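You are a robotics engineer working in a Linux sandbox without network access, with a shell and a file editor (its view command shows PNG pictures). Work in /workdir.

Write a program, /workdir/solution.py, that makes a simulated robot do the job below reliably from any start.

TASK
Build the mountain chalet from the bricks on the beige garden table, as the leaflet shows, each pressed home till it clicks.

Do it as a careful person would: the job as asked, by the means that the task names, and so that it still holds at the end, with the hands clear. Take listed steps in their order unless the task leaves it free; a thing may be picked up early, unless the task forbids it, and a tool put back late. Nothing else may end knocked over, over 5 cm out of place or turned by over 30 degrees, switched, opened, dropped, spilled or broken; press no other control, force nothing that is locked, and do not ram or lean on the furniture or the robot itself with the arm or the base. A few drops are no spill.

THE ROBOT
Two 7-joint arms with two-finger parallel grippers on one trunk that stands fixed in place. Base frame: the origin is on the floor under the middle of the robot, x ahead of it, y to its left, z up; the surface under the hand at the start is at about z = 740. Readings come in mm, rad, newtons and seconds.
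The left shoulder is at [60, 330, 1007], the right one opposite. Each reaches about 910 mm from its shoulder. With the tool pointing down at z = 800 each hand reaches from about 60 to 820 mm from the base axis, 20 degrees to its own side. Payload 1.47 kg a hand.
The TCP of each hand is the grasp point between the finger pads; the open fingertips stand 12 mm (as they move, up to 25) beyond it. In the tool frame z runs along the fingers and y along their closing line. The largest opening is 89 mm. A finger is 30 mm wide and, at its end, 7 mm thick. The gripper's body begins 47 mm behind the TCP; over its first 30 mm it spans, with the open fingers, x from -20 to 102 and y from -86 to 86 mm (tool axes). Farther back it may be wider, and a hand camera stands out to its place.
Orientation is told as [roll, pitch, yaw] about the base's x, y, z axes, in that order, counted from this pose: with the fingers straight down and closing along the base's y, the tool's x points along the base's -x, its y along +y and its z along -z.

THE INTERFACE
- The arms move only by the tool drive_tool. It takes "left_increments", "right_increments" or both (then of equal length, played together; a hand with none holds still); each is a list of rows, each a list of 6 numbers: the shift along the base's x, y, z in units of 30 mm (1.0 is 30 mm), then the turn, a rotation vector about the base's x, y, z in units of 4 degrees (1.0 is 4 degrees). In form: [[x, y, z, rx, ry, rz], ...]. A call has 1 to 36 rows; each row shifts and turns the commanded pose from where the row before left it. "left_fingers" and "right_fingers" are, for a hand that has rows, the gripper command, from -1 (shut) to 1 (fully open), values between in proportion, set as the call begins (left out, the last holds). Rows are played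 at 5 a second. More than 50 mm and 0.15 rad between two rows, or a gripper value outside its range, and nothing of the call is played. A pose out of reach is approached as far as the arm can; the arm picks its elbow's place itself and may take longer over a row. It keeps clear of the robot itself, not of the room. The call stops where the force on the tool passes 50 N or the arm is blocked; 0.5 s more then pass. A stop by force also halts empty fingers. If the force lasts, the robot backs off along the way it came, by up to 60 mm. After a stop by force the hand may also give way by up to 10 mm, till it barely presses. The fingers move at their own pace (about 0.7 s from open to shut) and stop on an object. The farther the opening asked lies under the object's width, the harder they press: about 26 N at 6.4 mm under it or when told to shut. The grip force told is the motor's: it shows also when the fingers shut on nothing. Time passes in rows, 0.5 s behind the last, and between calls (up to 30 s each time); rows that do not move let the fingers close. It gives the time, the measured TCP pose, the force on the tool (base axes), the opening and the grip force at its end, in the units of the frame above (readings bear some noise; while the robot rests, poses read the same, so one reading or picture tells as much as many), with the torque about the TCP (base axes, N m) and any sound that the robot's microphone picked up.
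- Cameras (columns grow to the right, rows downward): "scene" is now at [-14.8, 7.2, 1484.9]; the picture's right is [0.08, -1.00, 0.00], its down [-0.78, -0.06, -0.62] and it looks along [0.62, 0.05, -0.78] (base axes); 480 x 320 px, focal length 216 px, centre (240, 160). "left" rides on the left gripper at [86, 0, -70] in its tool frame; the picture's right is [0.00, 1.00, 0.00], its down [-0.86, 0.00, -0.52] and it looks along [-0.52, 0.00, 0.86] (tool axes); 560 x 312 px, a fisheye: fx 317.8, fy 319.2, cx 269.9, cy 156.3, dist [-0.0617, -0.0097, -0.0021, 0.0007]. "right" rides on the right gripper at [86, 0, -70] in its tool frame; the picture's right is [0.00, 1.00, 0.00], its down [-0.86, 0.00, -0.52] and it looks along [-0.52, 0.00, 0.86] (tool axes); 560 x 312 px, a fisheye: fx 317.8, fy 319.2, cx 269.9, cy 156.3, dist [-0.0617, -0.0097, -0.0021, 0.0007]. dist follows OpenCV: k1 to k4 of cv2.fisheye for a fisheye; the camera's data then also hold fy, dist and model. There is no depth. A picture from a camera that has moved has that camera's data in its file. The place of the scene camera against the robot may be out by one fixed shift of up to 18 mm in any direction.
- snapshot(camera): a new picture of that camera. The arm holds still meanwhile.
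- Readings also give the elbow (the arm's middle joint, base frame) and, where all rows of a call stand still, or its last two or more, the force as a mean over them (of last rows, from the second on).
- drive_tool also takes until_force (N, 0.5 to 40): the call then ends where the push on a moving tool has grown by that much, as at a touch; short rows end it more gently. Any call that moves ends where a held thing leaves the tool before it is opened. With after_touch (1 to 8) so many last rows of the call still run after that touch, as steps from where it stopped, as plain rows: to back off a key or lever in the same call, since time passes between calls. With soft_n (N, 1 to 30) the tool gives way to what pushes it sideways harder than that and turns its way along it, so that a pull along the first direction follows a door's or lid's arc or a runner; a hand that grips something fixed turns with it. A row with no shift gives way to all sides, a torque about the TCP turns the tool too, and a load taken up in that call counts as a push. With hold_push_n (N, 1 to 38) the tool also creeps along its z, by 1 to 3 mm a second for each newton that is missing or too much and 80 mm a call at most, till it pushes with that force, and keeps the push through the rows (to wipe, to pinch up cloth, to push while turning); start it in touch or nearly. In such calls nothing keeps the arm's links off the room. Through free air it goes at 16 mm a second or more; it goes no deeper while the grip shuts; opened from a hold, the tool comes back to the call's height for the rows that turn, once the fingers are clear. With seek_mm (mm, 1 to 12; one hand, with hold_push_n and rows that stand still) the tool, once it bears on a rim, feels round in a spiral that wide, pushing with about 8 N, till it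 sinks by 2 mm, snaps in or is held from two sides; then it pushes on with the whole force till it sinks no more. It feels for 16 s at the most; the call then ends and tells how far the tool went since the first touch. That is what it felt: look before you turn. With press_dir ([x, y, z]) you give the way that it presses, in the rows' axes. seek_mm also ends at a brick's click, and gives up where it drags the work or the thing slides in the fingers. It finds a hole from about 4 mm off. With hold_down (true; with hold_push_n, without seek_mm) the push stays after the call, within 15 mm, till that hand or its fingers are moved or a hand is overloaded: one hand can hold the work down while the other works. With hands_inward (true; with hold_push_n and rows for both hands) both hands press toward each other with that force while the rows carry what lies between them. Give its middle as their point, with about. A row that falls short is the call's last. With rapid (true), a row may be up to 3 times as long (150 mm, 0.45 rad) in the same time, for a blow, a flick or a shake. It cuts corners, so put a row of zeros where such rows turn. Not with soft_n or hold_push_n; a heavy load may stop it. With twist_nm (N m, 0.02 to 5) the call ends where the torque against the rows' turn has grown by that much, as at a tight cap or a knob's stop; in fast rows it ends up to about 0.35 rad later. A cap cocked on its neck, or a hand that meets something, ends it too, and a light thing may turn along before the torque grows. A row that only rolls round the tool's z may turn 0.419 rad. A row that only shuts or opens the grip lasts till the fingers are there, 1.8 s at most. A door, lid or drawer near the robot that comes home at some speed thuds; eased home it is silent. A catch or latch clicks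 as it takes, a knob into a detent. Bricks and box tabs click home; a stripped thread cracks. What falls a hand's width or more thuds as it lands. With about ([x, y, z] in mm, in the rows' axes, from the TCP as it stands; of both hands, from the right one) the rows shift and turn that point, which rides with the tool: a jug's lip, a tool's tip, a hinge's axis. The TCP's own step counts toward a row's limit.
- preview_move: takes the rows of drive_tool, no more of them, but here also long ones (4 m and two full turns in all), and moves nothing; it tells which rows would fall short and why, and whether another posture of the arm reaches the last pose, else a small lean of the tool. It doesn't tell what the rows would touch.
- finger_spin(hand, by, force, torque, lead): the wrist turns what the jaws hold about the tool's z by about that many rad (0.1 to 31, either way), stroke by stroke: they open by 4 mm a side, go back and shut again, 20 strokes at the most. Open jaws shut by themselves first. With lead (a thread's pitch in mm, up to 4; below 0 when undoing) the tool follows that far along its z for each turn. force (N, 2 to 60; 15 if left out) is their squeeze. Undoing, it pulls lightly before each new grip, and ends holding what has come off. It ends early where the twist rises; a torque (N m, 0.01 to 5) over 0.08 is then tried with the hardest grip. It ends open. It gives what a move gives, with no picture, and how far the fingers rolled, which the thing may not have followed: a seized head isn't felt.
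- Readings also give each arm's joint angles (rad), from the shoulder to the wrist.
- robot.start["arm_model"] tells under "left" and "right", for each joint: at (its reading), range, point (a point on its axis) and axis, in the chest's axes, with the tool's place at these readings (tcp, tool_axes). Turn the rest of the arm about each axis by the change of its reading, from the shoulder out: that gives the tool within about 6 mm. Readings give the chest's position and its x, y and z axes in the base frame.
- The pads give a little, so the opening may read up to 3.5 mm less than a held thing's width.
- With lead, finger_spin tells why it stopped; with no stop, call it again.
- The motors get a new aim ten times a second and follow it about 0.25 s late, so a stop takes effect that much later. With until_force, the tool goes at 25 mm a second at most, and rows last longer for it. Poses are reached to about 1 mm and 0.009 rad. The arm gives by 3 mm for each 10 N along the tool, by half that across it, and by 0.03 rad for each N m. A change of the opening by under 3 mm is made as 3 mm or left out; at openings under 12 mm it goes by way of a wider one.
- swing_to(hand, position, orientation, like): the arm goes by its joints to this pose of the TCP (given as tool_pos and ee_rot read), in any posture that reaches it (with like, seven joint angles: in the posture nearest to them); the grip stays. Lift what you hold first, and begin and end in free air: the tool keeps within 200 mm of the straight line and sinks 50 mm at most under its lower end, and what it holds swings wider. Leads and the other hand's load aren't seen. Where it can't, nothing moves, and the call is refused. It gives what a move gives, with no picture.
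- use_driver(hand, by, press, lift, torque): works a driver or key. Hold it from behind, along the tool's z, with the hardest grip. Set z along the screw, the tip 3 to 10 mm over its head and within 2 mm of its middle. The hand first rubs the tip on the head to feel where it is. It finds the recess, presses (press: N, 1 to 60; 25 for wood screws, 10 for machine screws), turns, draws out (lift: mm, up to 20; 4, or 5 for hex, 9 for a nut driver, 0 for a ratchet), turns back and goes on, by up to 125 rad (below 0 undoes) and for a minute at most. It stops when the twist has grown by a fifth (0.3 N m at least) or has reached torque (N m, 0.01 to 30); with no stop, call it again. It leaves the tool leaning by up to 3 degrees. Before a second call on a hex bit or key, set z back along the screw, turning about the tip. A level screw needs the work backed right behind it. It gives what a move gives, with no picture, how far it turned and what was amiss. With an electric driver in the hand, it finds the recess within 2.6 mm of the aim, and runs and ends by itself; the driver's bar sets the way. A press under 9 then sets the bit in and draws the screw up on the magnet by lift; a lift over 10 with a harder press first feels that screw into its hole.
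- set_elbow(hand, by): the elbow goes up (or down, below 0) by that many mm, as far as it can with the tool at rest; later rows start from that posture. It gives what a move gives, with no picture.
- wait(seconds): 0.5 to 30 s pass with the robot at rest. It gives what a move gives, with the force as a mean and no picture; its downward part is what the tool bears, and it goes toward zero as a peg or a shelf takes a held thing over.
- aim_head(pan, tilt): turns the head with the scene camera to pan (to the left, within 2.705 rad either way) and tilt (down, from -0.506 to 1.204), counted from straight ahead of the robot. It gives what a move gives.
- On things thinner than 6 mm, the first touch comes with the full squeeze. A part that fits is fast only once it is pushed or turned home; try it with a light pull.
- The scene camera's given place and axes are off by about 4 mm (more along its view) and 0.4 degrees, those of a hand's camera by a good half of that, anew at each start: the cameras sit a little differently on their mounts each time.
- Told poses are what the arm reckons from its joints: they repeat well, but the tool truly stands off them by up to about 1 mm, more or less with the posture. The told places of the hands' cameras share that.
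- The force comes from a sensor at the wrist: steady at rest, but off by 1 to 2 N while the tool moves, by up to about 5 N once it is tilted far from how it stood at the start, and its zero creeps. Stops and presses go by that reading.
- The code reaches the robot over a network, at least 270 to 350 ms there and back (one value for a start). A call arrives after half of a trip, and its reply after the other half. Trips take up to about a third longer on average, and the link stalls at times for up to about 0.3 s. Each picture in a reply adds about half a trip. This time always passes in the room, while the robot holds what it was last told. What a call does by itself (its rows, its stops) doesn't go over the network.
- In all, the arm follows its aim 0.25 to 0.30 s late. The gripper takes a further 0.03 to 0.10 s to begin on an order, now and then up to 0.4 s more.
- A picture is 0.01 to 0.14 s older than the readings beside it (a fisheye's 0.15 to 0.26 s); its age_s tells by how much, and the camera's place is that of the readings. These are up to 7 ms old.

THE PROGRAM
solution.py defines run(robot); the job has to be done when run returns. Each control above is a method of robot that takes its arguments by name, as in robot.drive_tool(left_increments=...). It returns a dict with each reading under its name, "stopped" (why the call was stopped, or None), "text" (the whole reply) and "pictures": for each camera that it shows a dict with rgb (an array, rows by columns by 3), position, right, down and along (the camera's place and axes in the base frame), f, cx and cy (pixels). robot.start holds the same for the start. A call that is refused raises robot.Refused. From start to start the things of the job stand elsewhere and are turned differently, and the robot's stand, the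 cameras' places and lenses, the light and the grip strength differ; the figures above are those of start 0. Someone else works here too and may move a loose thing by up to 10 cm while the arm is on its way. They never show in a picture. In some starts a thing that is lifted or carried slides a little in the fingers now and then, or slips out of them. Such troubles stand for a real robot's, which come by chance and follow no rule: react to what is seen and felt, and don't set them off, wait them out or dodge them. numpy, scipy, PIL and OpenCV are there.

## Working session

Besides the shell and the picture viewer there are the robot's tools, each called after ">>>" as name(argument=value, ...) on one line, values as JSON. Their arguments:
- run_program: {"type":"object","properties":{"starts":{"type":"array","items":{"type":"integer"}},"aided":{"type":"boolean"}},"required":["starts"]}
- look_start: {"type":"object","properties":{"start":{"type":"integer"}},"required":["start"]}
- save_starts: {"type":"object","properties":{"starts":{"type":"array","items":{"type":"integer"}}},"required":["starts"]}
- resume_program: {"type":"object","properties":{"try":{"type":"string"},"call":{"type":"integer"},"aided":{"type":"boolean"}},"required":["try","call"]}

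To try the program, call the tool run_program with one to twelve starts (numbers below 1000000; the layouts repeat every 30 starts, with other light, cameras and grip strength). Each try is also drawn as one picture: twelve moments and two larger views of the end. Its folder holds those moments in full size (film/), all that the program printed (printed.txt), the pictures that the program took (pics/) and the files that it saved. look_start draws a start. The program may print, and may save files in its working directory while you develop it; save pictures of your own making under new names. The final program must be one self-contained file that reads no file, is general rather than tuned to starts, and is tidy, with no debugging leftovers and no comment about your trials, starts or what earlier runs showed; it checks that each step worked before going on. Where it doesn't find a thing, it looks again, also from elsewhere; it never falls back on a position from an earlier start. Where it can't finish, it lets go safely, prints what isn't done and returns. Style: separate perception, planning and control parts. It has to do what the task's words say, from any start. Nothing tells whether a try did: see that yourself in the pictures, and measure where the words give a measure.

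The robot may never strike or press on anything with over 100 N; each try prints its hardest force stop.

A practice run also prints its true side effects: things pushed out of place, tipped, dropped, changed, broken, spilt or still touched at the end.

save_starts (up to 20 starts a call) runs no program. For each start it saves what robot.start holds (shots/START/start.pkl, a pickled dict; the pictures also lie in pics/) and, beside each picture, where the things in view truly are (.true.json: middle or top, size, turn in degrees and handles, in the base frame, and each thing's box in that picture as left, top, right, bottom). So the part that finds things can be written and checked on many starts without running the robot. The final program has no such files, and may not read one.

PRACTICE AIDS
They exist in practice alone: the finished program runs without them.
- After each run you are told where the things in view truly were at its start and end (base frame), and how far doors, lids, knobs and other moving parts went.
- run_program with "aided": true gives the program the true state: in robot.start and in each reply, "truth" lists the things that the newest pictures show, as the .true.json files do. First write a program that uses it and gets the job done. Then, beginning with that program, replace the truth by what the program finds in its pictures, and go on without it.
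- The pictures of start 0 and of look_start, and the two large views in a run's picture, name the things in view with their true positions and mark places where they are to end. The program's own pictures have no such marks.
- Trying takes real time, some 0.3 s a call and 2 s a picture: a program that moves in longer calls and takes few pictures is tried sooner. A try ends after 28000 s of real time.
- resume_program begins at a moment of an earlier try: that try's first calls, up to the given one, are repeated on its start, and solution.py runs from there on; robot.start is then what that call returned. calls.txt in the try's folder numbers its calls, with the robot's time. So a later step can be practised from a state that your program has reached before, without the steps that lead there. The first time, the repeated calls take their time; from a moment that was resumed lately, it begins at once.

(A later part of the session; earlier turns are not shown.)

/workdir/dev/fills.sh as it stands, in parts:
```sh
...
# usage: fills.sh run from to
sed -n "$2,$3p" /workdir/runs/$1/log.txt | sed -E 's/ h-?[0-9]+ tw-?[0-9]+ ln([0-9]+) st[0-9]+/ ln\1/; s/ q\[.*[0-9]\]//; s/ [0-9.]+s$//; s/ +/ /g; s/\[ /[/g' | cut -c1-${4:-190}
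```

```bash
cd /workdir && cat src/f_control.py dev/debug.py
```

```text
# ---------------------------------------------------------------------------------------------
# Control
# ---------------------------------------------------------------------------------------------

STILL = np.zeros(6)


class Trouble(Exception):
    """A step did not go as planned: the job has to look again and plan anew."""


class Arm:
    """Moves one arm. Each move is counted from the measured pose, so that errors do not add up."""
    ROW_UNITS = np.repeat([30.0, 4.0], 3)
    MOST_ROWS = 36
    TURN_PER_ROW = 7.0
    FAST, SLOW = 38.0, 9.0
    SAG_OUTWARD = 0.25

    def __init__(self, robot, side):
        self.robot, self.side, self.reading = robot, side, robot.start
        self.heard_click = False

    def _read(self, name):
        return np.array(self.reading[f"{self.side}_{name}"], float)

    @property
    def tool(self):
        return Pose(self._read("tool_pos"), Rotation.from_euler("xyz", self._read("ee_rot")).as_matrix() @ FINGERS_DOWN)

    @property
    def opening(self):
        return float(self._read("opening"))

    @property
    def lift(self):
        """The upward force on the tool."""
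        return self._read("ft_force")[2]

    def _drive(self, steps, opening=None, **options):
        """Plays the steps as rows; gives the reason if the robot stopped them."""
        rows = (np.array(steps) / self.ROW_UNITS).tolist()
        if opening is not None:
            options[f"{self.side}_fingers"] = float(np.clip(2 * opening / FULL_OPENING - 1, -1, 1))
        for first in range(0, len(rows), self.MOST_ROWS):
            options[f"{self.side}_increments"] = rows[first:first + self.MOST_ROWS]
            self.reading = self.robot.drive_tool(**options)
            self.heard_click |= "heard: click" in self.reading["text"]
            if self.reading["stopped"]:
                break
        return self.reading["stopped"]

    def _steps(self, start, end, pace):
        """Steps of about pace mm from one pose to another, with a soft start and end."""
        size = max(np.linalg.norm(end.origin - start.origin) / pace, turning(self.side, start, end) / self.TURN_PER_ROW)
        lengths = [0, 0.5, *[1.0] * int(size), 0.5] if size > 0.3 else [0, 1]
        poses = list(between(self.side, start, end, np.cumsum(lengths) / sum(lengths)))
        return [a.step_to(b) for a, b in zip(poses, poses[1:])]

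    def follow(self, route, opening=None, pace=FAST, **options):
        """Goes through the poses of the route and checks that it has come to the last."""
        steps = []
        for start, end in zip([self.tool, *route], route):
            if not start.near(end, 0.1, 0.1):
                steps += [*self._steps(start, end, pace), STILL]
        stopped = self._drive([*steps, STILL], opening, **options)
        if stopped or not self.tool.near(route[-1], 6, 3):
            raise Trouble(f"the {self.side} arm did not get there: {stopped or 'out of reach'}")

    def swing_to(self, goal, posture):
        """Goes to the goal by its joints, into the posture from which it reaches the whole table."""
        if self.tool.near(goal, 10, 10) and abs(self._read("joint angles") - posture).max() < 0.6:
            return
        angles = Rotation.from_matrix(goal.axes @ FINGERS_DOWN).as_euler("xyz")
        try:
            self.reading = self.robot.swing_to(hand=self.side, position=goal.origin.tolist(),
                                               orientation=angles.tolist(), like=posture.tolist())
        except self.robot.Refused:
            self.follow([goal])

    def set_fingers(self, opening):
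        self._drive([STILL] * 3, opening)

    def settle(self, goal):
        """Takes up the small error that a move leaves."""
        for gain in (1.0, 0.7, 0.7, 0.7):
            error = self.tool.step_to(goal)
            if np.hypot(*error[:2]) < 0.35 and abs(error[2]) < 0.8 and self.tool.near(goal, 1, 0.6):
                break
            self._drive([gain * error, STILL])

    def touch(self, goal, force):
        """Goes straight toward the goal till it feels the force; gives how far it fell short."""
        self._drive(self._steps(self.tool, goal, 5.0), until_force=force)
        return float(np.linalg.norm(self.tool.origin - goal.origin))

    def shift(self, shift):
        self._drive([*self._steps(self.tool, self.tool.shifted(shift), self.SLOW), STILL])

    def press(self, lowest, gates):
        """Pushes down toward the lowest point, step by step, till something clicks; then unloads.

        A gate is a force and a depth: if by that force the tool has not sunk so deep since the
        first touch, it gives up. The arm sags outward under load, so each step also draws it in.
        """
        start, idle, ordered = self.tool.origin, self.lift, np.zeros(3)
        inward = -direction(bearing(start - SHOULDERS[self.side]))
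        self.heard_click, touch = False, None
        while not self.heard_click and self.tool.origin[2] > lowest[2] and ordered[2] > -60:
            height, load = self.tool.origin[2], self.lift - idle
            touch = (touch or (height, load)) if load > 1.5 else None
            if touch and any(load - touch[1] > force and touch[0] - height < depth for force, depth in gates):
                break
            step = 0.7 * LEVEL * (lowest - self.tool.origin)
            step += 3.5 * (self.SAG_OUTWARD * inward - UP) if touch else -1.6 * UP
            if self._drive([np.append(step, np.zeros(3)), STILL]):
                return self.heard_click
            ordered += step
        self._drive([np.append(self.tool.origin - start - ordered, np.zeros(3)) / 2] * 2 + [STILL])
        return self.heard_click

    def drag(self, shift, force):
        """Bears down on what the fingertips touch and draws it along."""
        sideways = self._steps(self.tool, self.tool.shifted(shift), 4.0)
        down = np.array([0, 0, -force / 1.4, 0, 0, 0])
        stopped = self._drive([down / 2, down / 2, STILL, *sideways, STILL, -down, STILL])
        if stopped:
            raise Trouble(f"the plate would not slide: {stopped}")
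# ---- dev only: logging wrappers ----
import time as _time, pickle as _pickle, traceback as _tb
np.set_printoptions(precision=2, suppress=True, linewidth=200)
_LOG = open("log.txt", "w"); _PICS = []; _B = [None]; _T0 = _time.time(); _STAT = {}
def _log(*a):
    print(*a, file=_LOG); _LOG.flush()
_print = print
def print(*a, **k):
    if "file" not in k: _log("PRINT", *a)
    _print(*a, **k)
def _ps(p): return "None" if p is None else f"{p.origin.round(1)} y{p.yaw:.1f}"
def _ts(side, p): return f"{side[0]} {p.origin.round(1)} h{heading_of(p):.0f} tw{twist_of(side,p):.0f} ln{180-p.tilt:.0f} st{stretch_of(side,p):.0f}"
def _wrap(owner, name, after=None, before=None):
    f = owner[name] if isinstance(owner, dict) else getattr(owner, name)
    def g(*a, **k):
        if before: before(*a, **k)
        t = _time.process_time(); r = f(*a, **k); dt = _time.process_time() - t
        _STAT[name] = _STAT.get(name, 0) + dt
        if after: after(r, dt, *a, **k)
        return r
    if isinstance(owner, dict): owner[name] = g
    else: setattr(owner, name, g)
def _drv(r, dt, s, steps, opening=None, **k):
    R = s.reading; st = np.sum(steps, 0); _STAT["calls"] = _STAT.get("calls", 0) + 1
    extra = [l for l in R["text"].split("\n") if any(w in l for w in ("heard", "short", "stopped", "left the"))]
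    _log(f"    t{R['t']:.0f} n{len(steps)} d{st[:3].round(1)} -> {_ts(s.side, s.tool)} F{np.array(R[s.side+'_ft_force'])} op{s.opening} q{np.degrees(R[s.side+'_joint angles'])[[0,1,2,6]].round().astype(int).tolist()}", k.get("until_force", ""), extra or "")
_wrap(Arm, "_drive", _drv)
_wrap(Arm, "swing_to", lambda r, dt, s, g, p: _log(f"    t{s.reading['t']:.0f} swing {_ts(s.side, s.tool)} q{np.degrees(s.reading[s.side+'_joint angles']).round()} real {_time.time()-_T0:.0f}", s.reading.get("stopped")))
_TR = [None, []]
def _snapshot(s, camera):
    o = s.robot.snapshot(camera=camera); _TR[0] = o.get("truth"); return o["pictures"][camera]
Builder.snapshot = _snapshot
def _snap(r, dt, s, cam):
    arm = s.arms.get(cam)
    _PICS.append(dict({k: v for k, v in r.items()}, truth=_TR[0], hand=cam, opening=arm and arm.opening, mount=arm and (s.cameras[cam].mount.origin, s.cameras[cam].mount.axes), built=len(s.world.built) if s.world else 0,
                      site=s.world and s.world.site and (s.world.site.origin, s.world.site.yaw), held=s.grip and (s.grip.held.kind.name, s.grip.held.pose.origin, s.grip.held.pose.axes)))
    news = [t for t in _TR[0] or [] if not any(t["name"] == u["name"] and np.linalg.norm(np.subtract(t["centre"], u["centre"])) < 6 for u in _TR[1])]
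    _TR[1] += news
    _log(f"  PIC {len(_PICS)-1} {cam}", *([f"TRUE {t['name'].replace('two-by-three ','')} {t['centre']} y{t['yaw']} tilt{t['tilt']};" for t in news] if len(_PICS) > 5 else []))
_wrap(Builder, "snapshot", _snap)
_wrap(SiteFinder, "track", lambda r, dt, s, g: _log(f"  track {_ps(r.pose)} tilt{r.pose.tilt:.2f} sup{r.support:.2f} agr{r.agreement:.2f} shown{r.shown:.2f} moved{g.step_to(r.pose)[[0,1,2,5]]} {dt:.1f}s"))
_wrap(SiteFinder, "search", lambda r, dt, s: _log(f"  search {_ps(r.pose)} sup{r.support:.2f} agr{r.agreement:.2f} shown{r.shown:.2f} {dt:.1f}s" if r else "  search none"))
_wrap(globals(), "fit_held", lambda r, dt, v, k, e, b=(): _log(f"  held d{e.step_to(r[0])} sup{r[1]:.2f} {dt:.1f}s"))
_wrap(globals(), "calibrate_mount", lambda r, dt, t, s, m, site: _log(f"  calib n{len(t)} {m.step_to(r)}", np.array([site.step_to(a @ r @ b)[[0,1,2,5]] for a, b in zip(t, s)]).round(1).tolist()))
_wrap(globals(), "plan_route", lambda r, dt, side, a, b, *x: _log(f"  route {_ts(side,b)} n{r and len(r)} {dt:.1f}s"))
_wrap(World, "observe", lambda r, dt, s, v, *a: _log(f"  observe {dt:.1f}s n{len(s.sightings)} lost{s.site_lost} new:", [f"{q.part.kind.name.split()[0]}{q.part.pose.origin[:2].round().astype(int).tolist()} m{q.merit:.2f} d{q.doubt:.0f}" for q in s.sightings if q.view is v]))
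def _mv(r, dt, s, seat, *a):
    if r: _log(f"MOVE {r.brick.kind.name} {_ps(r.brick.pose)} grip {_ts(r.grip.side, r.grip.tool)} op{r.grip.opening:.0f} slop{r.grip.slop} -> {'seat %d' % CHALET.index(r.seat) if r.seat else 'stage'} {_ts(r.grip.side, r.release)} {dt:.1f}s")
    else: _log(f"MOVE none for {seat.kind.name} {dt:.1f}s", [f"{q.kind.name}{q.pose.origin[:2].round()}" for q in s.world.loose])
_wrap(Planner, "next_move", _mv)
_wrap(Planner, "better_site", lambda r, dt, s, x: _log(f"BETTER {_ps(s.world.site)} -> {_ps(r)} {dt:.1f}s"))
def _meas(r, dt, s, seat):
    e = r.step_to(s.arm.tool); ax = s.world.site.axes
    _log(f"  MEAS seat{CHALET.index(seat)} err uvz{(e[:3] @ ax)} rot{e[3:] @ ax}")
_wrap(Builder, "measure", _meas)
_ROWS = []
_wrap(Arm, "_drive", lambda r, dt, s, *a, **k: _ROWS.append((s.tool, s.lift)))
def _prs(r, dt, s, lo, gates):
    _log(f"  PRESS click={r} z-lowest {s.tool.origin-lo}"); _STAT["press%s" % r] = _STAT.get("press%s" % r, 0) + 1
_wrap(Arm, "press", _prs, before=lambda *a: _ROWS.clear())
def _tap(r, dt, s, seat, home=None):
    rows = _ROWS[:-1]; i = next((k for k, q in enumerate(rows) if q[1] > 1.5), 0)
    top = home is None
    home = home or s.planner.press_hold(seat, heading_of(s.arm.tool))
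    if not rows: return
    e = home.step_to(rows[i][0]); after = ""
    if r and not top and _EXTRA:
        v = s.look(); pose, sup = fit_held(v, s.grip.held.kind, s.grip.held.pose, s.world.structure); held = Part(s.grip.held.kind, pose).within(v.tool)
        f = s.world.site_finder(v, held).fit(s.world.site); d = (f.pose @ seat.pose).step_to(held.pose)
        after = f"| bias {(d[:3] @ v.tool.axes).round(1)} slip {s.grip.held.pose.step_to(pose)[[0, 2]].round(1)} sup{sup:.2f}"
    _log(f"TAP s{CHALET.index(seat)} {s.arm.side[0]} {'top ' if top else ''}{'ok' if r else 'XX'} touch{(e[:3] @ home.axes)[:2].round(1)} rot{(e[3:] @ home.axes).round(1)}", " ".join(f"{t.origin[2]-home.origin[2]:.1f}@{f:.0f}" for t, f in rows[i:]), after)
_EXTRA = False
_wrap(Builder, "press_on", _tap); _wrap(Builder, "press_from_above", _tap)
_wrap(World, "standoff", lambda r, dt, s, v, seat: _log(f"  STANDOFF s{CHALET.index(seat)} {r and round(r, 1)}"))
_wrap(World, "site_hangs", lambda r, dt, s, v, h, rise: _log(f"  HANGS {r} rise{rise:.1f}"))
for _n in ("pick", "set_down", "fill", "press_from_above", "back_off", "put_away", "draw_site_nearer", "search", "calibrate", "recover"):
    _wrap(Builder, _n, before=lambda *a, _n=_n, **k: (_log("==", _n), _STAT.__setitem__("n_" + _n, _STAT.get("n_" + _n, 0) + 1)))
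def _bs(b): return "None" if not b else f"{b.kind.name} mid{b.middle.round(1)} tilt{b.pose.tilt:.0f} yaw{b.pose.yaw:.0f} xz{b.pose.axes[2,0]:.2f} yz{b.pose.axes[2,1]:.2f} low{b.hull[:,2].min()-TABLE_Z:.1f}"
_wrap(StrayFinder, "spot", lambda r, dt, s, near: _log(f"  spot {r[0]} votes{r[1]:.2f}"))
_wrap(StrayFinder, "fit", lambda r, dt, s, spot: _log(f"  strayfit {_bs(r.part)} m{r.merit:.2f} views{len(s.blobs)} {dt:.1f}s"))
def _exb(s, kind, spot): _EX.append(dict(kind=kind.name, spot=spot, first=len(_PICS), loose=[(b.kind.name, b.pose.origin, b.pose.axes) for b in s.world.loose]))
def _exa(r, dt, s, kind, spot):
    _EX[-1].update(last=len(_PICS), found=r and (r.pose.origin, r.pose.axes))
    t = min((t for t in _TR[0] or [] if kind.colour in t["name"] and "brick" in t["name"]), key=lambda t: np.linalg.norm(t["centre"] - (r.middle if r else spot)), default=None)
    _log(f"EXAMINE {_bs(r)} site{r and s.world.site.inward(r.middle).round()} | true", t and f"{t['centre']} tilt{t['tilt']}")
_EX = []
_wrap(Builder, "examine", _exa, before=_exb)
_wrap(Planner, "righting", lambda r, dt, s, b: _log(f"RIGHT {dt:.1f}s", r and f"{'' if r.brick is b else 'OTHER '}grip {_ts(r.grip.side, r.grip.tool)} w{r.grip.width:.0f} cost{r.grip.cost:.1f} -> {_ts(r.grip.side, r.release)} tilt{r.grip.held.within(r.release).pose.tilt:.0f} low{r.grip.held.within(r.release).hull[:,2].min()-TABLE_Z:.0f}"))
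_DROPS = 0.45
_RNG = [None]; _DONE = set(); _fill = Builder.fill; _pick = Builder.pick; _MODE = [None]
def _pick2(s, move):
    if _RNG[0] is None: _RNG[0] = np.random.default_rng(int(abs(s.robot.start["left_tool_pos"][0]) * 10))
    _MODE[0] = None
    if move.seat and move.seat not in _DONE and _DROPS:
        _DONE.add(move.seat)
        if _RNG[0].random() < _DROPS: _MODE[0] = _RNG[0].choice(list("AAABBBCCCD"))
    if _MODE[0] == "D":
        g = next((g for g in s.planner.grips(move.brick, s.planner.obstacles(without=move.brick), True) if g.width < 40 and g.slop == 0), None)
        if g: move = replace(move, grip=g)
    return _pick(s, move)
def _fill2(s, seat, home):
    mode, rng = _MODE[0], _RNG[0]
    if not mode: return _fill(s, seat, home)
    arm, side, grip = s.arm, s.arm.side, s.grip
    if mode in "AD":
        spot = next(p for p in s.planner._spots(grip.held.within(arm.tool)) if 450 < flat_distance(p, SHOULDERS[side]) < 640 and flat_distance(p, s.world.site.origin) > 170 and SIDES[side] * p[1] > -60 and s.world.table.margin(p) > 110 and p[0] < 620)
        lean = rng.uniform(55, 88) if mode == "A" else 86
        up = twisted(side, spot + 165 * UP, 0)
        s.travel(side, up); arm.follow([twisted(side, spot + (40 + 1.3 * lean) * UP, 0, lean)])
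        arm.set_fingers(grip.width + 14); arm.follow([up], 0.0)
    else:
        off = direction(rng.uniform(0, 360)) * (rng.uniform(0, 9) if mode == "B" else rng.uniform(15, 60))
        goal = within_reach(side, home.shifted(off + (32 if mode == "B" else 55) * UP).nudged(np.array([0, 0, 0, 0, 0, rng.uniform(-1, 1) * (3 if mode == "B" else 20)])))
        s.travel(side, goal); arm.set_fingers(grip.width + 14); arm.set_fingers(0.0)
    _log(f"DROP {mode} s{CHALET.index(seat)} {seat.kind.name}"); _STAT["drops"] = _STAT.get("drops", 0) + 1
    s.check_grip()
Builder.pick = _pick2; Builder.fill = _fill2
_wrap(Builder, "__init__", lambda r, dt, s, robot: _B.__setitem__(0, s))
_run = run
def run(robot):
    try: _run(robot)
    except Exception: print(_tb.format_exc()[-1500:])
    b = _B[0]
    _pickle.dump(dict(pics=_PICS, examined=_EX, start={k: v for k, v in robot.start.items()}, leaflet=b.world and (b.world.table.leaflet.pose.origin, b.world.table.leaflet.pose.yaw)), open("data.pkl", "wb"))
    print(f"built {len(b.world.built) if b.world else 0} pics {len(_PICS)} real {_time.time()-_T0:.0f}s cpu {_time.process_time():.0f}s", {k: v for k, v in _STAT.items() if isinstance(v, int)})
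```

```bash
cd /workdir && cat src/g_job.py
```

```text
# ---------------------------------------------------------------------------------------------
# The job
# ---------------------------------------------------------------------------------------------


class Impossible(Exception):
    """The job cannot be finished."""


class Builder:
    """Builds the chalet seat by seat, and looks again before and after each step."""
    STEPS_PER_SEAT = 30
    LOOK_DISTANCE = 80.0
    LAST_LOOK_HEIGHT = 7.0
    SEATED = 1.5
    SEEMS_FARTHER = 0.4
    TAPS = ((0, 0), (-0.7, 0), (0.7, 0), (0, -0.7), (0, 0.7), (-1.4, 0), (1.4, 0))

    def __init__(self, robot):
        self.robot = robot
        self.arms = {side: Arm(robot, side) for side in SIDES}
        self.cameras = {side: HandCamera(robot.start["pictures"][side], arm.tool) for side, arm in self.arms.items()}
        self.arm = None
        self.grip = None
        self.view = None
        self.world = None
        self.planner = None
        self.wanted = None

    # Looking

    def snapshot(self, camera):
        return self.robot.snapshot(camera=camera)["pictures"][camera]

    def look(self):
        self.view = self.cameras[self.arm.side].view(self.snapshot(self.arm.side), self.arm.opening)
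        return self.view

    def survey(self):
        """Looks over the whole table, and learns how the hands' cameras sit from the plate."""
        for arm in self.arms.values():
            arm.swing_to(PARKED[arm.side], PARKED_POSTURE)
        scene = self.snapshot("scene")
        pictures = []
        for side, tool in SURVEY:
            self.use(side).follow([tool], FULL_OPENING)
            pictures.append((self.cameras[side], self.snapshot(side)))
        views = [camera.view(picture, FULL_OPENING) for camera, picture in pictures]
        for (camera, _), view in zip(pictures[::-1], views[::-1]):
            camera.table_colour = view.table_colour
        self.world = World(Table([View(scene, Lens(scene), camera_pose(scene)), *views]))
        self.planner = Planner(self.world)
        for view in views:
            self.world.observe(view)
        for side in reversed(SIDES):
            self.calibrate(side)
        site, self.world.sightings = self.world.site, []
        for camera, picture in pictures:
            self.world.observe(camera.view(picture, FULL_OPENING))
        self.world.place_site(site)

    def calibrate(self, side):
        camera, tools, sights = self.cameras[side], [], []
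        for twist in (-135, -70, 70, 135, 100, 0, -100):
            if self.world.site_lost:
                self.search(lambda: not self.world.site_lost)
            former = self.world.site
            tool = self.planner.viewpoint(side, former.origin, SIDES[side] * twist, 95)
            if not (tool and self.try_travel(side, tool, FULL_OPENING)):
                continue
            pose = self.world.locate_site(self.look(), height_doubt=4.0)
            if not self.world.site.near(former, 14, 3):
                tools, sights = [], []
            if pose:
                tools.append(self.view.tool)
                sights.append(self.view.camera.inverse() @ pose)
            else:
                self.world.observe(self.view)
            if len(sights) == 4:
                break
        if sights:
            camera.mount = calibrate_mount(tools, sights, camera.mount, self.world.site)
            self.world.place_site(tools[-1] @ camera.mount @ sights[-1])

    def search(self, found, missing="the base plate"):
        """Looks from one place after another till something is found."""
        spot = self.wanted.middle if self.wanted else self.arm.tool.origin
        for side, tool in self.planner.lookouts(spot):
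            if self.try_travel(side, tool, FULL_OPENING):
                self.world.observe(self.look())
                if found():
                    return
        raise Impossible(f"{missing} is nowhere to be seen or reached")

    def examine(self, kind, spot):
        """Looks from several sides for a brick that may lie anyhow near a spot; None if there is none."""
        finder = self.world.stray_finder(kind)
        sign = np.copysign(1, twist_of(self.arm.side, self.arm.tool))
        for twist in (120, 0, -120, -60, 60):
            by_site = flat_distance(spot, self.world.site.origin) < 170
            finder.add(self.look_at(spot, max(110, by_site * (self.world.height + 75)), sign * twist))
            spot, views = finder.spot(spot)
            if views > 2.3:
                break
        sighting = views > 1.3 and finder.fit(spot)
        return sighting.part if sighting and sighting.merit > 1.2 else None

    def notice_stray(self, kind):
        """Whether the last view shows a brick of this kind that does not stand on the table."""
        finder = self.world.stray_finder(kind)
        finder.add(self.view)
        spot, views = finder.spot(self.arm.tool.origin)
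        brick = views and self.examine(kind, spot)
        if brick:
            self.world.strays.append(brick)
        return bool(brick)

    # Moving

    def park(self, arm):
        goal = PARKED[arm.side]
        route = self.planner and plan_route(arm.side, arm.tool, goal, Hand(arm.opening), self.planner.obstacles())
        try:
            arm.follow(route or [within_reach(arm.side, arm.tool.shifted((goal.origin - arm.tool.origin) * UP))])
        except Trouble as trouble:
            print(trouble)
            arm.shift(np.clip(goal.origin - arm.tool.origin, 0, 150) * UP)
        arm.swing_to(goal, PARKED_POSTURE)

    def use(self, side):
        """Gives the arm of this side, with the other one out of its way."""
        if self.arm and self.arm.side != side:
            self.park(self.arm)
        self.arm = self.arms[side]
        return self.arm

    def travel(self, side, goal, opening=None):
        arm = self.use(side)
        hand = Hand(max(arm.opening, opening or 0), self.grip and self.grip.held)
        route = plan_route(side, arm.tool, goal, hand, self.planner.obstacles())
        try:
            if not route:
                raise Trouble("there is no free way")
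            self.view = None
            arm.follow(route, opening)
        except Trouble:
            self.check_grip()
            self.planner.failures.append((side, goal))
            raise
        self.check_grip()

    def try_travel(self, side, goal, opening):
        try:
            self.travel(side, goal, opening)
        except Trouble as trouble:
            print(trouble)
            return False
        return True

    def withdraw(self, distance=HOVER_HEIGHT):
        self.view = None
        self.arm.shift(within_reach(self.arm.side, backed(self.arm.tool, distance)).origin - self.arm.tool.origin)

    def look_at(self, spot, height, twist=None):
        """Looks at a spot from above, with the hand in use if it can get there."""
        if twist is None:
            twist = np.clip(twist_of(self.arm.side, self.arm.tool), -140, 140)
        tool = self.planner.viewpoint(self.arm.side, spot, twist, height)
        if tool:
            self.try_travel(self.arm.side, tool, FULL_OPENING)
        return self.look()

    # Handling bricks

    def check_grip(self):
        if self.grip and self.arm.opening < self.grip.width - 5:
            self.world.strays.append(self.grip.held.within(self.arm.tool).on_table())
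            self.grip = None
            raise Trouble("the brick has slipped out of the fingers")

    def pick(self, move):
        grip = move.grip
        self.travel(grip.side, within_reach(grip.side, backed(grip.tool, 32)), grip.opening)
        self.world.forget(move.brick)
        if self.arm.touch(grip.tool, 6.0) < 4:
            self.arm.set_fingers(0.0)
            if abs(self.arm.opening - grip.width) < 3 + 0.6 * abs(grip.slop):
                self.grip = grip
                return
        self.world.strays.append(move.brick)
        raise Trouble("the fingers did not get round the brick")

    def let_go(self, opening):
        self.grip = None
        self.arm.set_fingers(opening)

    def set_down(self, release, sure=True):
        """Lays the brick in the hand on the table; unless it is sure to stand, it counts as a stray."""
        grip = self.grip
        self.travel(grip.side, within_reach(grip.side, release.shifted(18 * UP)))
        self.arm.touch(release.shifted(-3 * UP), 3.5)
        self.check_grip()
        self.wanted = grip.held.within(release)
        self.let_go(grip.opening)
        if sure:
            self.world.expect(self.wanted)
        else:
            self.world.strays.append(self.wanted)
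        self.withdraw(HOVER_HEIGHT if sure else 60)

    def put_away(self):
        self.check_grip()
        release = self.planner.put_away(self.grip, self.arm.tool)
        if not release:
            raise Impossible("there is no room to lay down the brick in the hand")
        self.set_down(release, sure=False)

    def recover(self, seat):
        """Finds the last stray brick and, unless it stands on the table, takes a step toward that."""
        world, expected = self.world, self.world.strays[-1]
        brick = self.wanted = self.examine(expected.kind, expected.middle)
        world.forget(expected)
        if not brick:
            return world.observe(self.view)
        if brick.standing:
            return world.expect(brick.on_table())
        place = world.site @ seat.pose
        if brick.kind is seat.kind and any(place.near(brick.pose @ turned, 3.2, 3) for turned in symmetries(brick.kind)):
            return self.confirm(seat, clicked=False)
        world.strays.append(brick)
        world.observe(self.view)
        move = self.planner.righting(brick)
        if not move:
            raise Impossible(f"a fallen {brick.kind.name} cannot be taken up")
        self.pick(move)
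        self.set_down(move.release, sure=move.brick is not brick)

    def measure(self, seat):
        """Looks at the brick in the hand and at the site; gives the tool's pose with the brick home.

        Its rounded edges make a brick look a little smaller, and so farther, than it is.
        """
        view = self.look()
        kind = self.grip.held.kind
        pose, support = fit_held(view, kind, self.grip.held.pose, self.world.structure)
        if support < HELD_SUPPORT:
            raise Trouble("the brick in the hand cannot be made out")
        self.grip = replace(self.grip, held=Part(kind, pose))
        if not self.grip.square:
            raise Trouble("the brick has slid in the fingers")
        site = self.world.locate_site(view, self.grip.held.within(view.tool))
        if not site:
            self.world.site_lost = True
            raise Trouble("the plate is not where it was")
        held = pose.shifted(self.SEEMS_FARTHER * unit(view.tool.inward(view.camera.origin) - pose.origin))
        home = self.world.site.shifted((site.origin[2] - TABLE_Z) * UP) @ seat.pose @ held.inverse()
        return self.arm.tool.nudged(view.tool.step_to(home))

    def align(self, seat, home):
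        """Brings the brick to just above the studs of its seat, coming in clear of its neighbour."""
        side = self.arm.side
        for _ in range(5):
            aside = 3.5 * np.sign(seat.pose.origin[0]) * self.world.site.axes[:, 0]
            self.travel(side, home.shifted(aside + HOVER_HEIGHT * UP))
            former, home = home, self.measure(seat)
            if not self.planner.can_go(side, home):
                break
            if home.near(former, 15, 10):
                above = home.shifted(self.LAST_LOOK_HEIGHT * UP)
                self.arm.follow([home.shifted(aside + (HOVER_HEIGHT - 3) * UP), above.shifted(aside), above], pace=Arm.SLOW)
                self.check_grip()
                former, home = home, self.measure(seat)
                if home.near(former, 5, 4):
                    return home
        raise Trouble("the brick cannot be brought over its seat")

    def press_on(self, seat, home):
        """Presses the brick in the hand onto its seat; tells whether it has clicked.

        Studs that have found their holes give a little under a light push, and go home under a
        firm one. Else it gives up early, before the brick slides in the fingers.
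        """
        studs = studs_under(seat)
        self.arm.settle(home.shifted((STUD_HEIGHT + 1.2) * UP))
        return self.arm.press(home.origin - 2 * UP, [(1.3 * studs, 0.22), (3.0 * studs, 2.0), (4.0 * studs, np.inf)])

    def has_caught(self):
        """Lifts the brick a little to see whether the plate comes along; if so, sets both down again."""
        start = self.arm.tool
        self.arm.shift(6 * UP)
        view = self.look()
        if not self.world.site_hangs(view, self.grip.held.within(view.tool), self.arm.tool.origin[2] - start.origin[2]):
            return False
        self.arm.touch(start.shifted(-2 * UP), 3.0)
        return True

    def press_from_above(self, seat):
        """Presses with shut fingers on the studs of a brick that has caught but is not home."""
        home = self.planner.press_hold(seat, heading_of(self.arm.tool))
        self.travel(self.arm.side, home.shifted(12 * UP), 0.0)
        self.arm.settle(home.shifted(5.5 * UP))
        clicked = self.arm.press(home.origin - 3 * UP, [(36, np.inf)])
        self.withdraw(15)
        return clicked

    def confirm(self, seat, clicked):
        """Looks whether the brick that was let go is home on its seat, and presses it till it is."""
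        standoff = self.world.standoff(self.look(), seat)
        for presses in range(3):
            if standoff is None or presses:
                view = self.look_at(seat.within(self.world.site).middle, seat.middle[2] + 65 + 15 * presses)
                standoff = self.world.standoff(view, seat)
            home = clicked if standoff is None else standoff < self.SEATED and (clicked or presses == 2)
            if home:
                return self.world.built.append(seat)
            if standoff is not None and presses < 2:
                clicked |= self.press_from_above(seat)
        self.world.strays.append(seat.within(self.world.site))
        raise Trouble("the brick is not home on its seat")

    def fill(self, seat, home):
        home = self.align(seat, home)
        for offset in self.TAPS:
            clicked = self.press_on(seat, home.shifted(home.axes[:, :2] @ offset))
            if clicked or self.has_caught():
                self.let_go(self.grip.width + RELEASE_ROOM)
                self.withdraw()
                return self.confirm(seat, clicked)
            self.check_grip()
            home = self.measure(seat)
        raise Trouble("the brick does not catch on the studs")

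    def carry_out(self, move):
        """Does the move if its brick has just been seen from near by; else it has that look first."""
        sighting, grip = self.world.sighting_of(move.brick), move.grip
        self.wanted = move.brick
        if not (sighting.view and sighting.view is self.view and self.arm.side == grip.side and sighting.doubt < 330):
            self.travel(grip.side, within_reach(grip.side, backed(grip.tool, self.LOOK_DISTANCE)), FULL_OPENING)
            self.world.observe(self.look())
            return
        self.pick(move)
        if move.seat:
            self.fill(move.seat, move.release)
            self.wanted = None
        else:
            self.set_down(move.release)

    def draw_site_nearer(self, target):
        site = self.world.site
        for brick in self.planner.in_the_way(target):
            move = self.planner.clear_away(brick, np.linspace(site.origin, target.origin, 4))
            if move:
                return self.carry_out(move)
        shift = target.origin - site.origin
        shift = 1.25 * shift * min(1, 50 / np.linalg.norm(shift))
        hold = self.planner.drag_hold(shift)
        if not hold:
            raise Impossible("the base plate is out of reach")
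        side, tool = hold
        self.travel(side, backed(tool, 20), 0.0)
        if self.arm.touch(backed(tool, -3), 2.5) < 7:
            self.arm.drag(shift, 5.0)
        self.withdraw(15)
        self.world.site_lost = not self.world.locate_site(self.look_at(target.origin, 120))
        self.world.observe(self.view)

    def advance(self):
        """Takes the next step toward filling the next seat."""
        world, planner = self.world, self.planner
        seats = CHALET[len(world.built):]
        if self.grip:
            return self.put_away()
        if world.site_lost:
            return self.search(lambda: not world.site_lost)
        if world.strays:
            return self.recover(seats[0])
        if not (planner.workable(seats, spare=4) or world.built and planner.workable(seats[:1])):
            target = planner.better_site(seats)
            if target:
                return self.draw_site_nearer(target)
        move = planner.next_move(seats[0], self.wanted)
        if move:
            return self.carry_out(move)
        kind = seats[0].kind
        return self.search(lambda: planner.next_move(seats[0]) or self.notice_stray(kind), f"a {kind.name}")

    def back_off(self):
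        """Gets the hand clear of whatever it has met; the next steps empty it and look for the brick."""
        if not self.grip:
            self.arm.set_fingers(min(self.arm.opening + RELEASE_ROOM, FULL_OPENING))
        self.withdraw()

    def build(self):
        self.survey()
        for seat in CHALET:
            for _ in range(self.STEPS_PER_SEAT):
                try:
                    self.advance()
                except Trouble as trouble:
                    print(f"{seat.kind.name}: {trouble}")
                    self.back_off()
                if seat in self.world.built:
                    break
            else:
                raise Impossible(f"the next {seat.kind.name} could not be set in")

    def leave(self):
        """Lets go of what the hand still holds, as low as it can, and takes the hand away."""
        if self.grip:
            self.arm.touch(self.arm.tool.shifted((TABLE_Z - self.arm.tool.origin[2]) * UP), 3.5)
            self.let_go(self.grip.opening)
            self.withdraw()
        if self.arm:
            self.park(self.arm)


def run(robot):
    builder = Builder(robot)
    try:
        builder.build()
        print("The chalet is built.")
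    except (Impossible, Trouble, robot.Refused) as reason:
        left = len(CHALET) - len(builder.world.built if builder.world else ())
        print(f"Not done: {left} bricks are not set in, since {reason}.")
    builder.leave()
```

```bash
cd /workdir; n=$(grep -n "did not get there" runs/018_start113/log.txt | head -1 | cut -d: -f1); sed -n "$((n-22)),$((n+22))p" runs/018_start113/log.txt | cut -c1-260
```

```text
== pick
  route l [559.9 299.3 798.2] h-234 tw-50 ln32 st525 n3 0.0s
    t400 n8 d[ 15.6 -26.8 -51.3] -> l [559.5 298.7 798.3] h-234 tw-50 ln32 st524 F[ 0.4 -0.2  0.7] op45.9 q[39, 42, -33, -45]  
    t403 n8 d[ -9.7  14.3 -27.2] -> l [550.2 312.4 771.6] h-234 tw-52 ln32 st510 F[0.5 0.1 1.1] op45.9 q[39, 42, -33, -45] 6.0 
    t405 n3 d[0. 0. 0.] -> l [550.  312.3 771.7] h-234 tw-52 ln32 st511 F[0.2 0.2 0.8] op31.7 q[39, 42, -33, -45]  
== set_down
  route l [562.8 258.1 793.8] h-174 tw14 ln56 st292 n3 0.0s
    t411 n26 d[ 12.8 -54.2  22.1] -> l [563.1 258.2 793.4] h-174 tw14 ln56 st293 F[ 0.6  1.2 -2.9] op31.7 q[87, 51, -66, -120]  
    t414 n6 d[ -0.3  -0.1 -20.6] -> l [563.  257.2 778. ] h-174 tw14 ln56 st299 F[ 0.6  1.4 -2.2] op31.7 q[89, 59, -65, -109] 3.5 ["stopped in row 6 (left hand): the force on the tool changed by as much as was asked; the commanded pose now lies on the row's li
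    t415 n3 d[0. 0. 0.] -> l [562.7 258.1 777.7] h-174 tw14 ln56 st299 F[ 0.5  1.2 -2.8] op45.9 q[89, 59, -65, -109]  
    t418 n9 d[-49.4  -5.4  33.6] -> l [512.9 252.5 811.1] h-174 tw16 ln56 st241 F[ 0.5  1.3 -3.1] op45.9 q[107, 63, -73, -91]  
== recover
  route l [587.6 241.5 850. ] h-68 tw122 ln0 st468 n3 0.0s
    t423 n21 d[ 74.7 -11.   38.9] -> l [587.2 241.9 851. ] h-68 tw122 ln0 st467 F[ 0.2 -0.3  0.1] op88.4 q[0, 53, 23, -47]  
  PIC 41 left TRUE blue brick [580.0, 261.0, 764.0] y7.0 tilt90;
  spot [581. 259. 748.] votes0.93
  route l [561.2 261.7 850. ] h-188 tw0 ln0 st439 n3 0.0s
    t428 n21 d[-26.   19.8  -1. ] -> l [561.2 261.6 849.1] h-188 tw-0 ln0 st438 F[ 0.4 -0.4 -0.1] op88.4 q[-20, 54, 54, -152]  
  PIC 42 left
  spot [581. 259. 762.] votes1.87
  route l [593.2 274.8 850. ] h52 tw-122 ln0 st469 n3 0.0s
    t431 n21 d[32.  13.2  0.9] -> l [570.6 265.8 849.4] h-225 tw-38 ln0 st447 F[0.4 0.  0.1] op88.4 q[-28, 81, 93, -175]  ['left hand out of reach, approached as far as the arm can: row 7 (row 7: joint 6, 7 at its end (1 is at the shoulder); short by 3.0 mm an
PRINT the left arm did not get there: out of reach
  PIC 43 left
  spot [581. 259. 762.] votes2.81
  strayfit blue brick mid[577.9 259.4 762.9] tilt90 yaw97 xz-0.00 yz1.00 low-0.9 m1.39 views3 1.6s
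EXAMINE blue brick mid[577.9 259.4 762.9] tilt90 yaw97 xz-0.00 yz1.00 low-0.9 site[-193.  -86.   23.] | true [580.0, 261.0, 764.0] tilt90
  observe 0.2s n12 lostFalse new: ['red[513, 412] m1.68 d293', 'red[697, 389] m1.50 d261', 'red[493, 126] m1.61 d233', 'brown[492, 228] m1.44 d222']
RIGHT 0.2s grip l [583.2 260.  783.1] h-173 tw14 ln15 st518 w32 cost2.7 -> l [569.6 293.9 768.5] h-233 tw-49 ln56 st351 tilt19 low0
== pick
  route l [591.5 261.  814. ] h-173 tw14 ln15 st529 n3 0.0s
    t436 n11 d[ 20.9  -4.8 -35.4] -> l [584.3 261.4 824.4] h-188 tw-0 ln10 st504 F[ 0.2 -0.5  0.4] op45.5 q[0, 79, 52, -168]  ['left hand out of reach, approached as far as the arm can: row 7 (row 7: joint 6 at its end (1 is at the shoulder); short by 5.0 mm a
PRINT blue brick: the left arm did not get there: out of reach
== back_off
    t438 n3 d[0. 0. 0.] -> l [584.3 261.4 824.3] h-188 tw-0 ln11 st505 F[ 0.1 -0.3  0.5] op55.4 q[0, 79, 52, -168]  
    t439 n6 d[ 5.8 -0.8 31.5] -> l [584.9 261.8 836. ] h-188 tw-0 ln10 st505 F[ 0.1 -0.2  0.6] op55.4 q[-1, 77, 52, -167]  ['left hand out of reach, approached as far as the arm can: row 3 (row 3: joint 6 at its end (1 is at the shoulder); short by 9.0 mm and 
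== recover
  route l [570.2 277.3 850. ] h52 tw-122 ln0 st446 n3 0.0s
    t441 n21 d[-14.7  15.5  14. ] -> l [579.2 264.7 838.3] h-214 tw-27 ln7 st483 F[0.5 0.1 0.4] op88.4 q[-16, 76, 77, -175]  ['left hand out of reach, approached as far as the arm can: row 5 (row 5: joint 6, 7 at its end (1 is at the shoulder); short by 2.0 mm
PRINT the left arm did not get there: out of reach
  PIC 44 left
  spot [574. 259. 748.] votes0.98
  route l [554.2 261.7 850. ] h-188 tw-0 ln0 st432 n3 0.0s
    t444 n7 d[-25.   -3.   11.7] -> l [554.2 262.  850.6] h-188 tw-0 ln0 st434 F[ 0.4 -0.1  0.2] op88.4 q[-29, 67, 78, -139]  
  PIC 45 left
```

```bash
cd /workdir && cat dev/kin.py | head -60; grep -n "swing\| -> l" runs/018_start113/log.txt | awk 'NR%4==0' | head -50 | sed -E 's/F\[[^]]*\]//; s/ d\[[^]]*\]//' | cut -c1-130
```

```text
import numpy as np
from scipy.spatial.transform import Rotation as Rot
def rot(ax,a):
    x,y,z=ax;K=np.array([[0,-z,y],[z,0,-x],[-y,x,0]]);return np.eye(3)+np.sin(a)*K+(1-np.cos(a))*K@K
class Kin:
    def __init__(s,start,hand):
        m=start['arm_model'][hand]; s.at=np.array(m['at']); s.rng=np.array(m['range'])
        s.pt=np.array(m['point'])+np.array(start['chest position']); s.ax=np.array(m['axis']); s.ax/=np.linalg.norm(s.ax,axis=1)[:,None]
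        s.tcp=np.array(m['tcp'])+np.array(start['chest position']); s.R=np.array(m['tool_axes']).T
    def fk(s,q):
        R=np.eye(3);t=np.zeros(3);P=[];A=[]
        for i in range(7):
            P.append(R@s.pt[i]+t);A.append(R@s.ax[i])
            r=rot(s.ax[i],q[i]-s.at[i]); t=t+R@(s.pt[i]-r@s.pt[i]);R=R@r
        return R@s.tcp+t,R@s.R,np.array(P),np.array(A)
6:    t13 n10 -> l [ 390.1  370.  1029.7] h35 tw-152 ln14 st322  op88.8 q[4, -39, -5, -141]  
43:    t64 n19 -> l [687.4  76.5 834.4] h22 tw-136 ln0 st604  op88.8 q[19, 50, 4, -134]  
66:    t88 n26 -> l [ 600.4 -113.6  852.5] h-228 tw-8 ln0 st630  op88.8 q[46, 57, -14, -13]  
108:    t150 n21 -> l [ 465.2 -162.   851.3] h-239 tw-9 ln0 st568  op88.8 q[55, 39, -6, -11]  
119:    t164 n28 -> l [676.7  68.3 809.2] h-89 tw114 ln0 st596  op47.9 q[43, 55, -33, 100]  
131:    t172 n2 -> l [676.5  69.1 783.3] h-88 tw115 ln0 st594  op47.9 q[43, 57, -32, 100]  
135:    t176 n2 -> l [675.9  69.1 780.8] h-88 tw115 ln0 st592  op47.5 q[43, 57, -32, 100]  
141:    t182 n3 -> l [675.4  69.6 777.8] h-88 tw114 ln0 st592  op57.8 q[44, 57, -34, 99]  
155:    t196 n8 -> l [626.4 321.3 770.4] h-228 tw-47 ln0 st490  op61.7 q[14, 34, -15, -55] 6.0 
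160:    t205 n3 -> l [646.2 108.7 831.6] h74 tw-86 ln0 st557  op0.0 q[22, 39, -2, -87]  
172:    t217 n21 -> l [631.8 118.8 850.3] h-201 tw-0 ln0 st541  op88.8 q[34, 35, -17, -7]  
186:    t234 n8 -> l [638.3 108.5 780.4] h-197 tw4 ln0 st542  op45.9 q[34, 42, -16, -4] 6.0 
192:    t245 n3 -> l [592.8 -57.3 770.2] h-197 tw19 ln0 st583  op45.5 q[45, 51, -12, 13]  
204:    t263 n21 -> l [619.7 -55.2 849.7] h24 tw-121 ln0 st610  op88.8 q[27, 50, 13, -117]  
219:    t276 n3 -> l [600.8 -59.7 770.6] h73 tw-71 ln0 st591  op47.5 q[34, 52, 3, -70]  
233:    t288 n2 -> l [675.1 101.5 781.4] h-268 tw-68 ln0 st580  op47.5 q[22, 49, -3, -69]  
237:    t293 n2 -> l [674.5 101.4 780.5] h-268 tw-68 ln1 st578  op47.5 q[22, 48, -2, -69]  
241:    t298 n2 -> l [674.4 101.3 777.4] h-268 tw-68 ln1 st576  op47.5 q[22, 48, -2, -69]  
247:    t304 n6 -> l [675.  101.5 808.9] h-268 tw-68 ln0 st580  op57.8 q[22, 46, -2, -69]  
261:    t316 n3 -> l [590.  458.7 770.6] h-180 tw-14 ln0 st470  op47.5 q[8, 33, -23, -27]  
275:    t329 n2 -> l [675.9  35.3 781.6] h-89 tw117 ln0 st606  op47.5 q[42, 59, -28, 105]  
279:    t334 n2 -> l [676.2  35.  780.7] h-89 tw117 ln0 st607  op47.5 q[42, 59, -28, 105]  
283:    t339 n2 -> l [676.6  35.  776.7] h-89 tw117 ln0 st606  op47.5 q[42, 59, -28, 105]  ['heard: click']
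294:    t350 n22 -> l [ 499.9 -192.7  850.2] h-215 tw15 ln0 st614  op88.4 q[53, 51, -6, 13]  
304:    t362 n19 -> l [579.4 259.9 905.3] h-188 tw-0 ln0 st471  op47.5 q[29, 15, -23, -5]  
311:    t372 n3 -> l [580.3 259.2 904.7] h-187 tw0 ln0 st471  op9.9 q[45, 18, -41, -9]  
323:    t390 n20 -> l [564.  324.6 850.4] h57 tw-122 ln0 st436  op88.8 q[24, 16, -24, -128]  
337:    t403 n8 -> l [550.2 312.4 771.6] h-234 tw-52 ln32 st510  op45.9 q[39, 42, -33, -45] 6.0 
343:    t415 n3 -> l [562.7 258.1 777.7] h-174 tw14 ln56 st299  op45.9 q[89, 59, -65, -109]  
355:    t431 n21 -> l [570.6 265.8 849.4] h-225 tw-38 ln0 st447  op88.4 q[-28, 81, 93, -175]  ['left hand out of reach, approached
369:    t439 n6 -> l [584.9 261.8 836. ] h-188 tw-0 ln10 st505  op55.4 q[-1, 77, 52, -167]  ['left hand out of reach, approached a
387:RIGHT 0.2s grip l [588.6 260.6 780.1] h-174 tw14 ln32 st597 w32 cost4.1 -> l [565.3 258.3 769.4] h-174 tw15 ln45 st307 tilt13 
397:    t462 n12 -> l [585.5 241.2 850.1] h-68 tw122 ln0 st466  op88.8 q[-8, 56, 41, -39]  
415:    t475 n13 -> l [573.3 264.6 832.9] h-208 tw-21 ln12 st496  op45.2 q[-9, 75, 65, -175]  ['left hand out of reach, approached
427:    t484 n8 -> l [555.4 262.  850.7] h-188 tw-0 ln0 st435  op88.8 q[-27, 63, 72, -142]  
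443:    t497 n3 -> l [594.1 251.7 828.6] h-124 tw64 ln17 st503  op55.1 q[-6, 81, 67, -108]  
455:    t510 n21 -> l [543.8 269.4 850.1] h-231 tw-44 ln0 st420  op88.8 q[-33, 81, 94, -175]  ['left hand out of reach, approached
469:    t518 n6 -> l [567.9 266.  838.7] h-207 tw-20 ln13 st496  op56.1 q[-9, 73, 62, -175]  ['left hand out of reach, approached 
487:RIGHT 0.2s grip l [588.7 260.7 780.3] h-174 tw14 ln32 st597 w32 cost4.1 -> l [565.3 258.3 769.5] h-174 tw15 ln45 st307 tilt13 
497:    t540 n12 -> l [585.  240.9 849.7] h-68 tw122 ln0 st465  op88.8 q[-11, 58, 47, -36]  
515:    t554 n13 -> l [562.5 267.5 830. ] h-206 tw-19 ln15 st498  op45.5 q[-8, 73, 58, -175]  ['left hand out of reach, approached
527:    t562 n9 -> l [553.4 268.5 850. ] h-187 tw-0 ln0 st431  op88.8 q[-29, 64, 75, -141]  
543:    t575 n3 -> l [594.3 255.3 827.6] h-124 tw64 ln17 st503  op56.1 q[-9, 81, 71, -105]  
555:    t589 n21 -> l [507.5 273.7 850.5] h-238 tw-51 ln0 st385  op88.8 q[-39, 81, 96, -176]  ['left hand out of reach, approached
569:    t596 n6 -> l [556.5 267.7 833.3] h-205 tw-18 ln16 st500  op56.1 q[-6, 72, 54, -175]  ['left hand out of reach, approached 
587:RIGHT 0.2s grip l [588.7 260.5 779.9] h-174 tw14 ln32 st597 w32 cost4.1 -> l [565.3 258.4 769.5] h-174 tw14 ln45 st307 tilt13 
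597:    t619 n12 -> l [585.1 240.7 849.7] h-68 tw122 ln0 st464  op88.8 q[-15, 62, 59, -30]  
615:    t631 n3 -> l [577.6 261.9 833.7] h-183 tw5 ln11 st503  op56.1 q[-5, 76, 57, -158]  
631:RIGHT 0.2s grip l [588.8 260.8 780.3] h-173 tw14 ln32 st597 w32 cost4.1 -> l [565.3 258.3 769.4] h-173 tw15 ln45 st307 tilt13 
641:    t657 n20 -> l [584.7 242.2 850.8] h-68 tw122 ln0 st464  op88.8 q[-3, 53, 28, -45]  
```

```bash
cd /workdir && for s in 116 120; do echo "--- $s"; n=$(grep -n "did not get there" runs/018_start$s/log.txt | head -1 | cut -d: -f1); sed -n "$((n-12)),$((n+3))p" runs/018_start$s/log.txt | sed -E 's/F\[[^]]*\]//; s/left hand out of reach, approached as far as the arm can//; s/right hand out of reach, approached as far as the arm can//' | cut -c1-210; done
```

```text
--- 116
  strayfit brown brick mid[604.2 244.9 755.5] tilt89 yaw69 xz1.00 yz-0.01 low-0.6 m1.45 views3 3.2s
EXAMINE brown brick mid[604.2 244.9 755.5] tilt89 yaw69 xz1.00 yz-0.01 low-0.6 site[-116.  -89.   15.] | true [603.0, 244.0, 756.0] tilt90
  observe 0.3s n14 lostFalse new: ['red[621, 325] m1.77 d220', 'grey[680, 258] m1.74 d215', 'grey[498, 329] m1.76 d224']
RIGHT 0.3s grip l [593.2 232.7 766.5] h-132 tw59 ln56 st406 w48 cost5.1 -> l [567.  407.8 767. ] h-132 tw39 ln32 st552 tilt1 low0
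== pick
  route l [575.4 213.  784.4] h-132 tw61 ln56 st398 n3 0.0s
    t224 n32 d[-39.3 -48.  -64.9] -> l [574.4 212.4 783.2] h-132 tw61 ln56 st397  op62.0 q[69, 66, -42, -61]  
    t227 n8 d[ 18.8  20.3 -16.7] -> l [593.1 232.7 766.9] h-132 tw58 ln56 st406  op62.0 q[65, 68, -41, -61] 6.0 
    t229 n3 d[0. 0. 0.] -> l [593.  232.2 767.3] h-132 tw59 ln56 st407  op48.0 q[64, 68, -41, -61]  
== set_down
  route l [567.  407.8 785. ] h-132 tw39 ln32 st552 n3 0.0s
    t233 n23 d[-26.  175.6  17.7] -> l [569.3 383.4 814. ] h-132 tw42 ln19 st506  op47.6 q[-18, 79, 39, -134]  [': row 16 (row 16: joint 6 at its end (1 is at the shoulder); short by 5.0 mm and 0.035 rad)']
PRINT brown brick: the left arm did not get there: out of reach
== back_off
    t234 n6 d[ 7.1  8.  30.2] -> l [569.4 384.3 820.3] h-132 tw42 ln19 st506  op47.6 q[-18, 78, 39, -134]  [': row 2 (row 2: joint 6 at its end (1 is at the shoulder); short by 6.0 mm and 0.0 rad)']
== put_away
--- 120
  strayfit blue brick mid[501.2 -31.5 763. ] tilt90 yaw174 xz0.00 yz-1.00 low-0.8 m1.53 views3 1.8s
EXAMINE blue brick mid[501.2 -31.5 763. ] tilt90 yaw174 xz0.00 yz-1.00 low-0.8 site[-90. -94.  23.] | true [502.0, -34.0, 764.0] tilt90
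  observe 0.2s n12 lostFalse new: ['red[544, 51] m1.60 d235', 'brown[449, 43] m1.64 d230']
RIGHT 0.5s grip r [499.2 -48.7 774.7] h-96 tw51 ln56 st364 w32 cost4.9 -> r [501.  -31.2 772.1] h-96 tw49 ln25 st534 tilt9 low0
== pick
  route r [496.2 -75.1 792.6] h-96 tw53 ln56 st351 n3 0.0s
    t422 n31 d[  1.4 -59.8 -57.5] -> r [497.7 -74.5 792.5] h-97 tw53 ln56 st352  op45.5 q[-41, 69, 61, 86]  
    t425 n8 d[  1.5  25.8 -17.8] -> r [498.5 -48.8 775. ] h-97 tw51 ln56 st363  op45.5 q[-34, 68, 52, 69] 6.0 
    t427 n3 d[0. 0. 0.] -> r [498.3 -48.9 775. ] h-97 tw51 ln56 st363  op31.7 q[-34, 68, 52, 69]  
== set_down
  route r [501.  -31.2 790.1] h-96 tw49 ln25 st535 n3 0.0s
    t431 n22 d[ 2.7 17.7 15.1] -> r [499.4 -34.4 822.2] h-96 tw50 ln15 st502  op31.7 q[44, 75, -26, 129]  [': row 16 (row 16: the arm is stretched; short by 3.0 mm and 0.122 rad)']
PRINT blue brick: the right arm did not get there: out of reach
== back_off
    t432 n6 d[ 0.9  8.1 30.9] -> r [499.4 -32.2 837.4] h-96 tw50 ln14 st504  op31.7 q[43, 75, -29, 129]  [': row 3 (row 3: joint 6 at its end (1 is at the shoulder); short by 5.0 mm and 0.017 rad)']
== put_away
```

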